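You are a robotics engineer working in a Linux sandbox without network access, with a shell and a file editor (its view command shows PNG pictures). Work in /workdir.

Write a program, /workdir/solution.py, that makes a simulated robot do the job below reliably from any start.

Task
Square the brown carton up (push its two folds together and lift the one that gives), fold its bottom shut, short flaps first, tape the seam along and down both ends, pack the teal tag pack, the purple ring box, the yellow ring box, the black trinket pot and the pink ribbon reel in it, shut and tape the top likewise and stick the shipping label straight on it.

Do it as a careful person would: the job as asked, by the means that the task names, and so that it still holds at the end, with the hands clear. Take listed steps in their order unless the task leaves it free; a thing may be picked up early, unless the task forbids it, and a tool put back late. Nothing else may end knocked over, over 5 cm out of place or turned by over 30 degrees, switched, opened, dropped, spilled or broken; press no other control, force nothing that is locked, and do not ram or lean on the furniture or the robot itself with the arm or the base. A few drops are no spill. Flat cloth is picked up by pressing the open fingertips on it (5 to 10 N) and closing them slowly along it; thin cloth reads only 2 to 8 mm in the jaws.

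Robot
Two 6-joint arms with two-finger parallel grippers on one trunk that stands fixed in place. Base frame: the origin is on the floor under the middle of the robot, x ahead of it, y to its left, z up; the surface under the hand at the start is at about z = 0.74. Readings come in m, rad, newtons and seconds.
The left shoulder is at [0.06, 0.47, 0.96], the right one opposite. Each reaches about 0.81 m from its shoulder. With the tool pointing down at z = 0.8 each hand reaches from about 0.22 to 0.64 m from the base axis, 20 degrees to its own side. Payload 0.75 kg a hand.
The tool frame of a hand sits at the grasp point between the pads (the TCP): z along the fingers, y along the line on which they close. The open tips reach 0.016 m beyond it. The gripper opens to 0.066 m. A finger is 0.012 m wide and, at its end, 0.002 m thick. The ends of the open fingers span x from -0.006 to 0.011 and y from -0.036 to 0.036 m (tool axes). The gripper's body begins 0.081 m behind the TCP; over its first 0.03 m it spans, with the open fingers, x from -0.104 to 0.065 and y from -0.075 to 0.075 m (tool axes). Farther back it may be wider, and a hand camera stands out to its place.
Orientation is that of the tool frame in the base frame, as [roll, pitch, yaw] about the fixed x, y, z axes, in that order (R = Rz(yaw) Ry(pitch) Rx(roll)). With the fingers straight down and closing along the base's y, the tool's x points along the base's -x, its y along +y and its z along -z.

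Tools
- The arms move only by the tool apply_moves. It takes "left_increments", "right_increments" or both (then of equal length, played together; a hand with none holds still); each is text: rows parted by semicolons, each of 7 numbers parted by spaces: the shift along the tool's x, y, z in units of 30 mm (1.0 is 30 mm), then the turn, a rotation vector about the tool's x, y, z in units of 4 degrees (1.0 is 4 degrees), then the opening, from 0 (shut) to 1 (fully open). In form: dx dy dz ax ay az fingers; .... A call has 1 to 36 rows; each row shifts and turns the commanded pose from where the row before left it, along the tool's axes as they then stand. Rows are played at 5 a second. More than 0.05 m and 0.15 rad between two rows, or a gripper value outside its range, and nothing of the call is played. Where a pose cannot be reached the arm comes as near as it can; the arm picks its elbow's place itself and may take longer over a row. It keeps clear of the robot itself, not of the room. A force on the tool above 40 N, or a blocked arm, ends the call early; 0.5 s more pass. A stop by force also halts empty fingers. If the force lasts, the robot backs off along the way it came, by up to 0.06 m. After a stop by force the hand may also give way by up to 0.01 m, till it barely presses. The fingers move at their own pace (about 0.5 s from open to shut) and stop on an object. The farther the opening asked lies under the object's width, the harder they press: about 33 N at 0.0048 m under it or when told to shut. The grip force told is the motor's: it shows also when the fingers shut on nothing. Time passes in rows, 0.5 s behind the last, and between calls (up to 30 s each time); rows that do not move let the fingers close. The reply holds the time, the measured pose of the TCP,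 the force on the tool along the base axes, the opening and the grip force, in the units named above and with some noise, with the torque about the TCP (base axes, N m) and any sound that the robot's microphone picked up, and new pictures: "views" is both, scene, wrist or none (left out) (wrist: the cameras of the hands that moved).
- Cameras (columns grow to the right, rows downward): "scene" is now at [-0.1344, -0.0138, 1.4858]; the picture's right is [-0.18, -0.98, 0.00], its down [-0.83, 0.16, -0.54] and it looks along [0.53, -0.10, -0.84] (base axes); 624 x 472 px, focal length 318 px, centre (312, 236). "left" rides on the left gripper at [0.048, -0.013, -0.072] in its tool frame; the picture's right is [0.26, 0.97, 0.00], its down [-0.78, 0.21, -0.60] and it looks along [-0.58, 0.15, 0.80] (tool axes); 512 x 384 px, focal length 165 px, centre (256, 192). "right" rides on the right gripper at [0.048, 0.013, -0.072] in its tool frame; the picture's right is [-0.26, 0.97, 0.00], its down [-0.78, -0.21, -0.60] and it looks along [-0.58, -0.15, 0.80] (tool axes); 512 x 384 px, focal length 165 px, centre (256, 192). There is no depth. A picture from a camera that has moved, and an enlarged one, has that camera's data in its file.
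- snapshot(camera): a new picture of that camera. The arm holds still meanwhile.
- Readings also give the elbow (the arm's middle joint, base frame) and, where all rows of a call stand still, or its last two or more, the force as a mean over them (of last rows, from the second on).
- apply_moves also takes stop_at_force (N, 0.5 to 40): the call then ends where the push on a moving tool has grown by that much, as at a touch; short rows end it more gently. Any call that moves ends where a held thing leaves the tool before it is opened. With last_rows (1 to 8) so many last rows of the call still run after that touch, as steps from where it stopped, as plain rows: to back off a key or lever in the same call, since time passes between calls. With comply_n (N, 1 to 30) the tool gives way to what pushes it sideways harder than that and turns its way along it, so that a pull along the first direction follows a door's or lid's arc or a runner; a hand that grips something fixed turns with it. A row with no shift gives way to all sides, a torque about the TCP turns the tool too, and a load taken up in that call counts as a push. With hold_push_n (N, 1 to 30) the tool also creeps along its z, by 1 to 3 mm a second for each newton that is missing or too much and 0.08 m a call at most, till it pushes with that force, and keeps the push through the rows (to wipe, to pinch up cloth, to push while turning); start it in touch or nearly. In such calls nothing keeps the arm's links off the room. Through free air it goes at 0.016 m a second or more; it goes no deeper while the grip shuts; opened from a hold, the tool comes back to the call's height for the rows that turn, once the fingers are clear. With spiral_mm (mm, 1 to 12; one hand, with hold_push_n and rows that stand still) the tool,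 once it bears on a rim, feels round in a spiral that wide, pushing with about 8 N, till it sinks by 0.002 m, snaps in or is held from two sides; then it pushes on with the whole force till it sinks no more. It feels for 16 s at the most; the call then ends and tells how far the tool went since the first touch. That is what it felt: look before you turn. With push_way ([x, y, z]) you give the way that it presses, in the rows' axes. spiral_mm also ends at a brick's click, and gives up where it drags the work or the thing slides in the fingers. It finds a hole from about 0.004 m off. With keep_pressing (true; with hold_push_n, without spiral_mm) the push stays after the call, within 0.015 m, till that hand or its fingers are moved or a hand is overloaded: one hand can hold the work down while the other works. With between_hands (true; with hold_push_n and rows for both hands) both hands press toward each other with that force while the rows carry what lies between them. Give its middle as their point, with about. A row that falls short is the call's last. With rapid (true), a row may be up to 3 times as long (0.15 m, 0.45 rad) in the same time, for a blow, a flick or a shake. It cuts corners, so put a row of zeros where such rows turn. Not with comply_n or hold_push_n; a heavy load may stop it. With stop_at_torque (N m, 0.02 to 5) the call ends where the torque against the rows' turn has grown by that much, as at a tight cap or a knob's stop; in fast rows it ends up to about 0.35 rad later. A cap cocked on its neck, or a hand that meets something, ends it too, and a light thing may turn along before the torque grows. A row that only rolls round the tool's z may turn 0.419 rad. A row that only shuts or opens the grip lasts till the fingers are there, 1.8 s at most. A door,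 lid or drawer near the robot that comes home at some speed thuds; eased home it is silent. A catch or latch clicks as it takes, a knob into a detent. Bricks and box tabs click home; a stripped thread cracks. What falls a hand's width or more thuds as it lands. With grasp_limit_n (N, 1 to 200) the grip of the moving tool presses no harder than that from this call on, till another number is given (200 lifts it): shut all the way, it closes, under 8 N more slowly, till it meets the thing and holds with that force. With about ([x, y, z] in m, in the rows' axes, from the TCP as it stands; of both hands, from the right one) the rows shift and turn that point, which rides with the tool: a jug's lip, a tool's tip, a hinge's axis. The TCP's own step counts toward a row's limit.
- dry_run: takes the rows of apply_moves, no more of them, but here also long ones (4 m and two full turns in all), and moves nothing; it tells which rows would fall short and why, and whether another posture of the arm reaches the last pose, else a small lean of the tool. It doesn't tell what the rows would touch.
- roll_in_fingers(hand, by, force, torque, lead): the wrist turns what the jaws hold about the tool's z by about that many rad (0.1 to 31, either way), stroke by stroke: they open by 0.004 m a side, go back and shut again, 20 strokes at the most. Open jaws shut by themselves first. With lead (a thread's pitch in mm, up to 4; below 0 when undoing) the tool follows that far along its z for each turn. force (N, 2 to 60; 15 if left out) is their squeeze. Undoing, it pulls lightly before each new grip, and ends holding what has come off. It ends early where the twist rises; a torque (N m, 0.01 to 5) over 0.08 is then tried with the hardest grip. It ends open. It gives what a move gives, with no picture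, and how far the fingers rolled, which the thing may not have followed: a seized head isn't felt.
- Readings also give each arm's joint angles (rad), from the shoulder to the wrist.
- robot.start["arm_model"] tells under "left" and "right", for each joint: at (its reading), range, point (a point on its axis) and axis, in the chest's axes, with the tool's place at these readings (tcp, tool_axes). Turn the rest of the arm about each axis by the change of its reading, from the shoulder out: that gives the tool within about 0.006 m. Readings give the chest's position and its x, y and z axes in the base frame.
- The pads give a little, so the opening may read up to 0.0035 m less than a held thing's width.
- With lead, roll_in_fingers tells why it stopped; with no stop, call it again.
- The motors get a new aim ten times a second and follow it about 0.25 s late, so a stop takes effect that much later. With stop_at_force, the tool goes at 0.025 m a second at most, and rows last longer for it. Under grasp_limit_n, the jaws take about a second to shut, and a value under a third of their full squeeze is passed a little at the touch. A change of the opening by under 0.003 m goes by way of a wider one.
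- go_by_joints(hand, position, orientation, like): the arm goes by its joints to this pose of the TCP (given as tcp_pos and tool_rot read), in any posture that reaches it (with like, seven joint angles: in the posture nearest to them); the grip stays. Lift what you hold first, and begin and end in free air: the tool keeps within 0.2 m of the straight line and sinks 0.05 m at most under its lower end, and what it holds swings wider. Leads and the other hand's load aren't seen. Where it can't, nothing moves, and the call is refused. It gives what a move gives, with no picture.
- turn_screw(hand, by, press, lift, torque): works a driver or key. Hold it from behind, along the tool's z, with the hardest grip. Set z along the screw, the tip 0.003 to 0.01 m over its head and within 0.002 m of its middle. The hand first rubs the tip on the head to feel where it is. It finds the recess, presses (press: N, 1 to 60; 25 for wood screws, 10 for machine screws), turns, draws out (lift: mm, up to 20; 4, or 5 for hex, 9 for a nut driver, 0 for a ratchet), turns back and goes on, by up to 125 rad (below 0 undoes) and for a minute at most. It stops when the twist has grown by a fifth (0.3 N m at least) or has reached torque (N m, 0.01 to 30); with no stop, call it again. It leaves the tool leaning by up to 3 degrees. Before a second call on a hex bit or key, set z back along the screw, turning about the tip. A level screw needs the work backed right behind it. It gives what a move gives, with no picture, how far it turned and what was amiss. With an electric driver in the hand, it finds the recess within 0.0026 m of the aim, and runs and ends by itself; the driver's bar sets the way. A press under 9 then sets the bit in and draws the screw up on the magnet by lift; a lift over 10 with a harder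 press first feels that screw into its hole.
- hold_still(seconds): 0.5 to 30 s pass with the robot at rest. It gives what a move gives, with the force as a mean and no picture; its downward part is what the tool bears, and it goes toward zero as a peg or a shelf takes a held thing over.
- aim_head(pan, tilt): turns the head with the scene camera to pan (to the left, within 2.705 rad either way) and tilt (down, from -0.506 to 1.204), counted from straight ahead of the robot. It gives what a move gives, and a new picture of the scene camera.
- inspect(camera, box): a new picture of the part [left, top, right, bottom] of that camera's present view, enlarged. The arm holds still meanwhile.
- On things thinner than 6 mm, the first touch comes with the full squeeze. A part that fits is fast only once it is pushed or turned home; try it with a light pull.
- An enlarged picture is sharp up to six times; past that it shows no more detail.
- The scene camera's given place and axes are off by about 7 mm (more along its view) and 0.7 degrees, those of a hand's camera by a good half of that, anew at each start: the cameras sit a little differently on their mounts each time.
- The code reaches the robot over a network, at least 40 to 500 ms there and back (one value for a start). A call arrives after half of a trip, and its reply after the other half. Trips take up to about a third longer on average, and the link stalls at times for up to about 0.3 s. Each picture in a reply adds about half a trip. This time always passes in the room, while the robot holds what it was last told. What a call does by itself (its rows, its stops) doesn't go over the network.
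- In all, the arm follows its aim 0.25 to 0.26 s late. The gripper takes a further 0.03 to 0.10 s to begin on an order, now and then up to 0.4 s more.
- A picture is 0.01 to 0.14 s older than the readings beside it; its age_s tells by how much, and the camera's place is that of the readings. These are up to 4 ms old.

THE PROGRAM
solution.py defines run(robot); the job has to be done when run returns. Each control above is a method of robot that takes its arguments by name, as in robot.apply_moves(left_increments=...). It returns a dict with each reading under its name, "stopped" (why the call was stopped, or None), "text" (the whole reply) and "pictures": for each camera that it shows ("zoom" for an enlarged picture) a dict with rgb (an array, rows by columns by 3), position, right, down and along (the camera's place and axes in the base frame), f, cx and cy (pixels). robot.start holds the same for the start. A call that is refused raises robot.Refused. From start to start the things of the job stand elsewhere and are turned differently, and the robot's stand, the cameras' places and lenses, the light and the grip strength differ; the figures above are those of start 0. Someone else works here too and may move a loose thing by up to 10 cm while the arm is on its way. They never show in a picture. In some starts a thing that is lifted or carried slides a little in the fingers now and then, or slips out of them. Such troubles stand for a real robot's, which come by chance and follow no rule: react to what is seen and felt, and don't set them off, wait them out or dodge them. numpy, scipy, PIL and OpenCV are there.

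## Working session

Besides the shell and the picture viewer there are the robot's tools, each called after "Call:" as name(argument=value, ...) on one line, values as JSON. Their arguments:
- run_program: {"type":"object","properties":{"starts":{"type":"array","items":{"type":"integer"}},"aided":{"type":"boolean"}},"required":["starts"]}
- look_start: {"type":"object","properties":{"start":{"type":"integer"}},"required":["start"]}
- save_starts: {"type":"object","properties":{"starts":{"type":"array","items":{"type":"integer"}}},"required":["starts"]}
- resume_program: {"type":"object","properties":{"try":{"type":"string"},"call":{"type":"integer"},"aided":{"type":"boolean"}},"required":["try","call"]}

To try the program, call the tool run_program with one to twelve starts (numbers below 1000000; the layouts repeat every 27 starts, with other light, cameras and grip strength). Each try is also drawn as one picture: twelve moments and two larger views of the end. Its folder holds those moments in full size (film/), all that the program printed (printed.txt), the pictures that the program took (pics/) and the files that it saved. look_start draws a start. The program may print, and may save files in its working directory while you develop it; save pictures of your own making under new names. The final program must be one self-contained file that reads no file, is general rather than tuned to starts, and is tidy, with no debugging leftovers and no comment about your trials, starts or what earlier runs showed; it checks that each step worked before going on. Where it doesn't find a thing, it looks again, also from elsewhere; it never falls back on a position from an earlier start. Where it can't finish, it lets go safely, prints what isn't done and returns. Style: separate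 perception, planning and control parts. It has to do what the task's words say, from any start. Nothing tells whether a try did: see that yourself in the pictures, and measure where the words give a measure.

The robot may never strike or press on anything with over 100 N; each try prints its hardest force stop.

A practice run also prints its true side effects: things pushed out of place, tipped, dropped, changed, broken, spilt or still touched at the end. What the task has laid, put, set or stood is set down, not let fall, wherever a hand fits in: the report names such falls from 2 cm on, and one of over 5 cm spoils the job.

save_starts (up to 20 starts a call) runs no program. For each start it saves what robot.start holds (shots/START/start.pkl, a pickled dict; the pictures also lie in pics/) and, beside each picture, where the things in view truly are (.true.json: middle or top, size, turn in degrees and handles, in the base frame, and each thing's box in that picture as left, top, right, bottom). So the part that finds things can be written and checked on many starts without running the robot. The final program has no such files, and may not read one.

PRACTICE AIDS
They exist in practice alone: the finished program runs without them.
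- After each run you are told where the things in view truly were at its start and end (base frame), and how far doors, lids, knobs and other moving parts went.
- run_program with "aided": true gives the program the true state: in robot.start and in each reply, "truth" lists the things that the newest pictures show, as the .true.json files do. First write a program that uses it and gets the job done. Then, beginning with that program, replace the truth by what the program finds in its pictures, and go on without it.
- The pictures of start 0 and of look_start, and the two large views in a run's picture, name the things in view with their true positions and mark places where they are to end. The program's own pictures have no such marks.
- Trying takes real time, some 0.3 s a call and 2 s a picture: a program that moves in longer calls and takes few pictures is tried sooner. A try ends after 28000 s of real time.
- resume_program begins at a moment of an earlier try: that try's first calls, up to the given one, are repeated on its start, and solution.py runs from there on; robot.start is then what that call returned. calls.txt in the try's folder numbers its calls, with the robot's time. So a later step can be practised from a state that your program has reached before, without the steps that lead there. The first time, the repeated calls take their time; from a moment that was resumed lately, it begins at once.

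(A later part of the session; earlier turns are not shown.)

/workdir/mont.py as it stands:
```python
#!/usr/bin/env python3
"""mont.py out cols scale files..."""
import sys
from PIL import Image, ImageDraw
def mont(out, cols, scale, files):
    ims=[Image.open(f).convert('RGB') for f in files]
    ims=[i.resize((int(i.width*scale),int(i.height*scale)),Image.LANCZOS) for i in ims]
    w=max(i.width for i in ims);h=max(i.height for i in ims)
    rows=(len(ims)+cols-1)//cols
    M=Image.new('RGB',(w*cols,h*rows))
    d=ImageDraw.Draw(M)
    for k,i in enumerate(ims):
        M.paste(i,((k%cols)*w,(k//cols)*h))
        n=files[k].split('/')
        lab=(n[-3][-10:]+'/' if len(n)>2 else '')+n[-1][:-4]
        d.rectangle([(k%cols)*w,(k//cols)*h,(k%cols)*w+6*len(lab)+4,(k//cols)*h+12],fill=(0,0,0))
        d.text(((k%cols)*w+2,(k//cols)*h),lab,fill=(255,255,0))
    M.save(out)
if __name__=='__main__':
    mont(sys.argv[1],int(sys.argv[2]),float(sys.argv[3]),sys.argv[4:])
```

View /workdir/runs/112_start126/film.png

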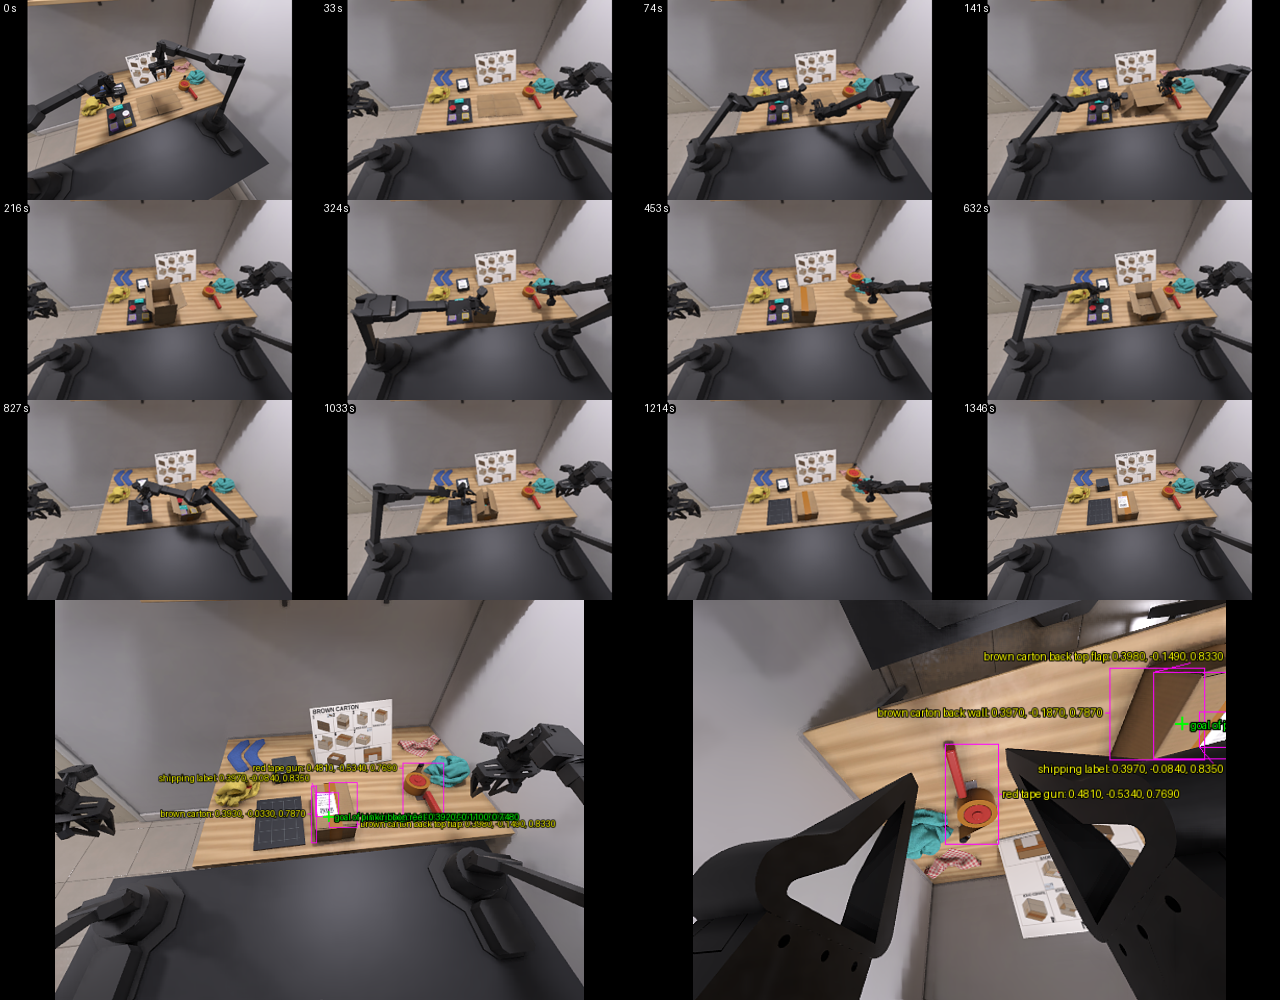

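```bash
cd /workdir; echo; grep -nE "^def |^class |    def " solution.py | grep -iE "tape|tail|end|seam|strip"; echo; ls runs/112_start126/pics | tail -60 | tr '\n' ' '
```

```text
718:    def __init__(self, stance, x, y, yaw, shear=90, left=0, near=0, right=0, far=0, taped=False):
822:def tape_share(picture, mouth, name):
1189:def far_end_view(mouth):
1961:    def bend_flap(self):
2312:    def tape(self):
2356:    def is_taped(self):

593_right.json 593_right.png 595_right.json 595_right.png 597_right.json 597_right.png 601_right.json 601_right.png 603_right.json 603_right.png 606_right.json 606_right.png 612_right.json 612_right.png 614_right.json 614_right.png 616_right.json 616_right.png 618_right.json 618_right.png 620_right.json 620_right.png 622_right.json 622_right.png 624_right.json 624_right.png 626_right.json 626_right.png 628_right.json 628_right.png 630_right.json 630_right.png 632_right.json 632_right.png 634_right.json 634_right.png 636_right.json 636_right.png 651_zoom.json 651_zoom.png 652_zoom.json 652_zoom.png 655_right.json 655_right.png 657_zoom.json 657_zoom.png 658_zoom.json 658_zoom.png 659_zoom.json 659_zoom.png 664_zoom.json 664_zoom.png 669_zoom.json 669_zoom.png 672_zoom.json 672_zoom.png 716_zoom.json 716_zoom.png 717_zoom.json 717_zoom.png 
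```

```bash
cd /workdir && sed -n 818,850p solution.py; sed -n 1185,1200p solution.py; sed -n 2308,2380p solution.py; ./mont.py tmp/far.png 4 0.9 $(for d in runs/112_start*; do ls $d/pics/*_right.png | tail -1; done)
```

```text
               'near end': (Pose(-(HALF_LENGTH + CARD / 2) * X, turn(Y, rad(90))), (0.008, 0.053)),
               'far end': (Pose((HALF_LENGTH + CARD / 2) * X, turn(Y, rad(90))), (0.008, 0.053))}


def tape_share(picture, mouth, name):
    """How much of a face's middle line is under tape, which is less blue than the card beside it."""
    face, span = TAPED_FACES[name]
    rgb = cv2.blur(picture.sample(grid(mouth @ face, span, (-0.06, 0.061), 0.002)).astype(np.float32), (3, 1)) + 5
    blue, aside = np.log(rgb[..., 2] / rgb[..., 0]), np.abs(np.arange(-30, 31)) * 0.002
    taped = blue < np.median(blue[aside > 0.042]) - 0.15
    return np.mean(taped[(aside > 0.003) & (aside < 0.011)].mean(0) > 0.7)


COLOURS = {'teal': (37, 172, 162), 'purple': (168, 129, 222), 'yellow': (230, 197, 60), 'red': (196, 48, 57),
           'glossy red': (200, 72, 72), 'white': (248, 242, 240), 'grey': (153, 138, 122)}


def likeness(rgb, colour):
    """How much (0 to 1) white-balanced pixels have the named colour, in light or in some shade."""
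    ratios = np.log(rgb + 20) - np.log(np.array(COLOURS[colour]) + 20)
    light = ratios.mean(-1)
    cast = np.linalg.norm(ratios - light[..., None], axis=-1)
    plain = colour in ('white', 'grey')
    return np.exp(-(cast / (0.12 if plain else 0.3)) ** 2 - (light / (0.3 if plain else 0.7)) ** 2).astype(np.float32)


def band_mean(values, inner, outer):
    """The mean over a ring about each cell."""
    distance = np.hypot(*np.mgrid[-int(outer):int(outer) + 1, -int(outer):int(outer) + 1])
    band = ((distance >= inner) & (distance <= outer)).astype(np.float32)
    return cv2.filter2D(values, -1, band / band.sum())


    """The left hand on the left flap, beside the tape."""
    return mouth @ lowest_at(vec(0.05, 0.045, 0.004 + up), leaning(58, -90, -90), OPEN)


def far_end_view(mouth):
    """The right hand behind the carton, its camera facing the far end."""
    return mouth @ Pose((0.17, -0.05, 0.035), leaning(20, 45, 180))


def clasp(middle, hand, pitch, gap=0.0, lean=60):
    """Open finger tips on a long wall, turned about the line through both hands."""
    side = SIDE[hand]
    return middle @ tip_at(side * (0.0785 + gap) * Y, leaning(lean, -90 * side, -90), x=0.008).turned(Y, rad(pitch), 0 * Z)


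# ---- The tape gun ----
                if quality > 0.42:
                    return gun
        raise Trouble('the tape gun is not to be seen')

    def tape(self):
        """Lay one strip up the far end, along the seam and down the near end, and cut it there.

        Tape is heard to rip off the roll as it's laid, but for a strip's beginning; where it isn't, the roller presses harder.
        """
        d, model, mouth = self.driver, ARMS['right'], self.carton.mouth
        if gun_room(mouth) < 0.03:
            raise Trouble('the far end is out of the tape gun\'s reach')
        self.take_gun()
        roller = self.roller
        d.glide({'right': [model.carried(gun_pick(self.gun), 0.17 * Z), model.solve(roller.tool_for(gun_ready(mouth)))]})

        def fly(spots):
            for spot in spots:
                roller.roll(gun_pose(mouth, *spot))

        def lay(spots, force, boosts=(1, 1.15, 1.3)):
            for spot in spots:
                any(roller.press(gun_pose(mouth, *spot), boost * mouth.R @ force) for boost in boosts)

        beyond = gun_pose(mouth, 0.145, 0.025, 20)
        d.go({'right': [roller.tool_for(gun) for gun in (beyond.shifted(vec(0, -0.1, 0.01)), beyond, gun_pose(mouth, 0.14, -0.02, 12))]})
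        fly([(0.138, -0.044, 5), (0.128, *UP_FAR_END[0][1:])])
        lay(UP_FAR_END[:1], -5.5 * X, [1])
        lay(UP_FAR_END[1:], -6 * X)
        mouth = mouth.shifted(roller.depth)
        fly(ROUND_FAR_CORNER)
        lay(ALONG_SEAM[:2], -7.6 * Z)
        d.go({'left': [straddle(mouth, 0.05), straddle(mouth, 0.07).shifted(vec(-0.03, 0.12, 0))]})
        self.park(['left'])
        lay(ALONG_SEAM[2:5], -7.6 * Z)
        d.glide({'left': [top_pin(mouth, 0.12).shifted(0.15 * Y), top_pin(mouth, 0.07).shifted(0.05 * Y)]})
        d.go({'left': top_pin(mouth, 0.02)})
        self.bear_down(top_pin(mouth, 0))
        lay(ALONG_SEAM[5:], -7.6 * Z)
        fly(ROUND_NEAR_CORNER)
        lay(DOWN_NEAR_END, 6 * X)
        x, z, _ = DOWN_NEAR_END[-1]
        any('snap' in roller.roll(gun_pose(mouth, x, z, lean), mouth.R @ (4 * X)) for lean in (47, 41, 36, 32))
        roller.roll(gun_pose(mouth, x - 0.02, z, 45))
        d.go({'right': roller.tool_for(gun_pose(mouth, -0.165, -0.02, 52))}, speed=0.05)
        self.put_gun_back()
        self.carton = self.carton.sealed()

    def is_taped(self):
        """Look for the tape on the seam and the near end, and with the right hand's camera on the far end."""
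        mouth = self.carton.mouth
        picture = self.eyes.zoom(mouth.at(0, 0, -0.02), 0.13)
        shares = {name: tape_share(picture, mouth, name) for name in ('seam', 'near end')}
        self.driver.glide({'right': [far_end_view(mouth).shifted(vec(-0.04, -0.06, 0.08)), far_end_view(mouth)]}, opening=OPEN)
        shares['far end'] = tape_share(self.eyes.look('right'), mouth, 'far end')
        self.clear_off(['right'])
        bare = [name for name, share in shares.items() if share < 0.85]
        if bare:
            print('The tape has gaps on the %s.' % ' and the '.join(bare))
        return not bare

    # ---- Turning the carton over and packing it ----

    def turn_over(self):
        if not self.stow_gun():
            return False
        shut = self.carton.sealed()
        stances = [shut.but(stance='upended'), shut.but(stance='on end'), Carton('upright', shut.x, shut.y, shut.yaw)]
        carton = self.see_carton(*(other for other in stances if other.stance != shut.stance))
        if carton.stance != 'on end':  # either way up it has the same outline, but only its bottom is taped
            top = stances[0].at(carton.place).mouth
            stance = stances[0 if tape_share(self.eyes.zoom(top.p, 0.13), top, 'seam') > 0.55 else 2]
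            if stance.stance != carton.stance:
```

View /workdir/tmp/far.png

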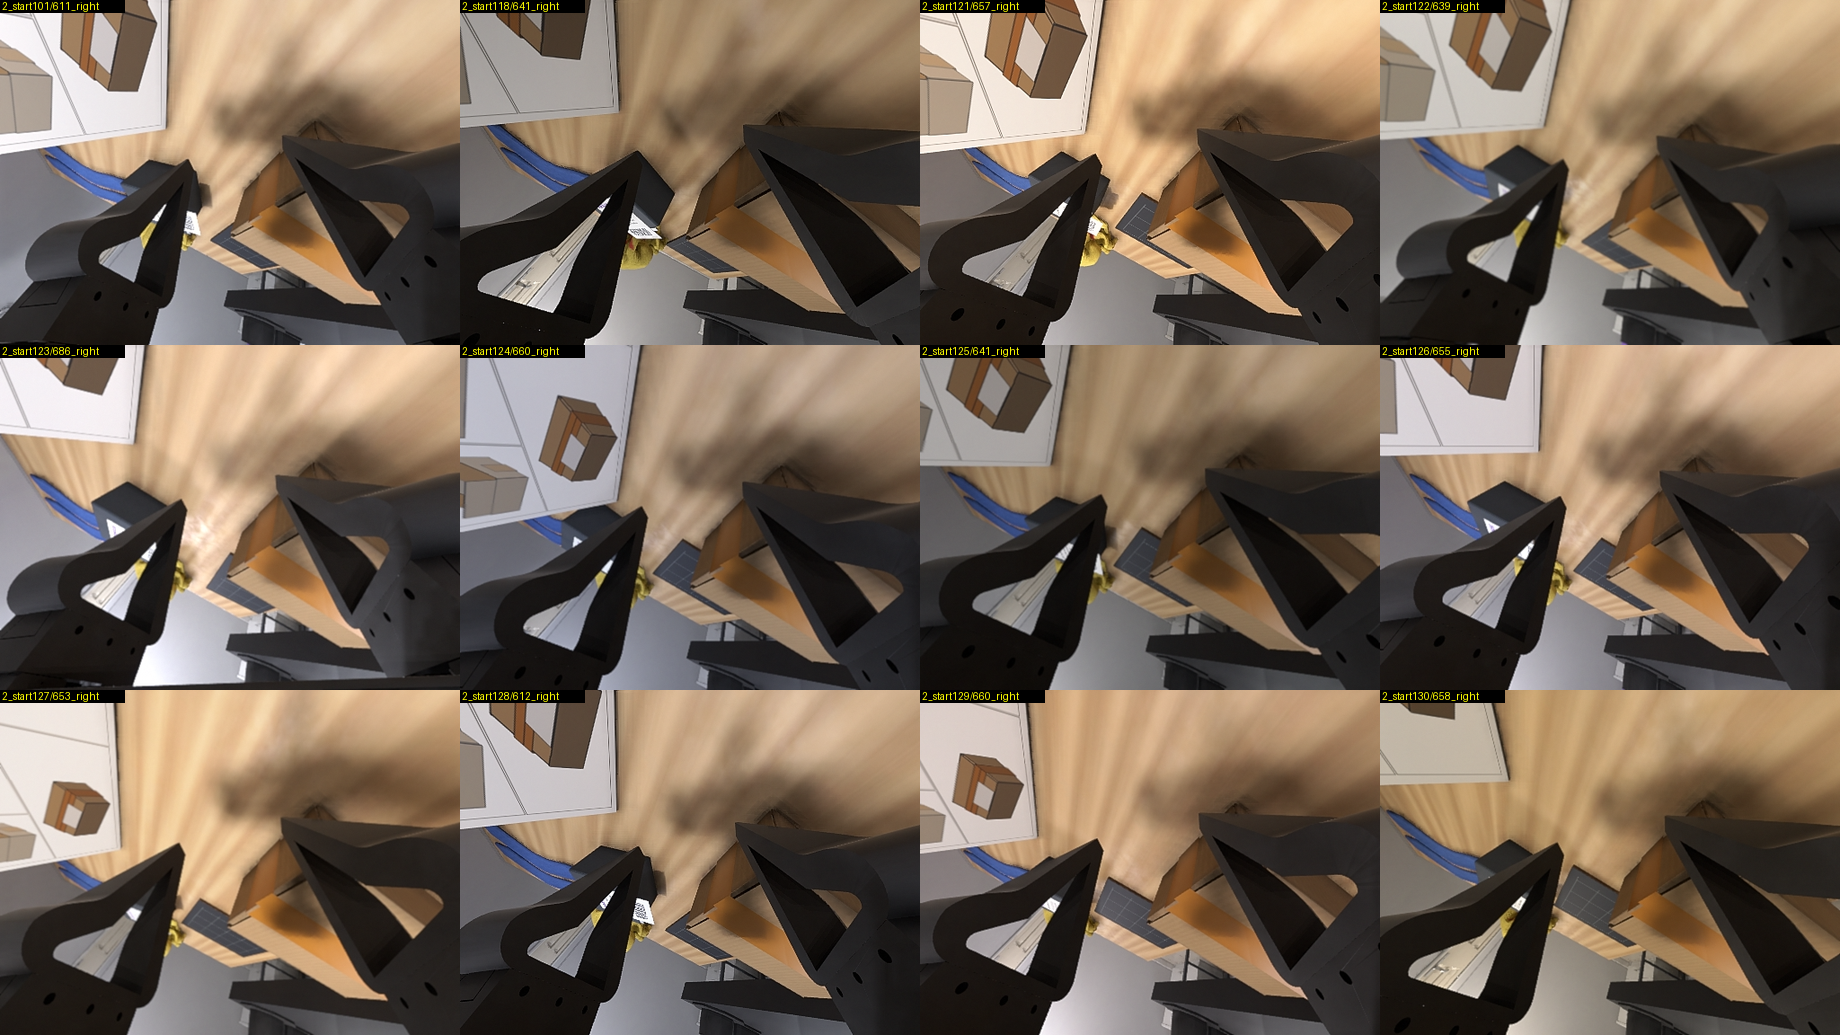

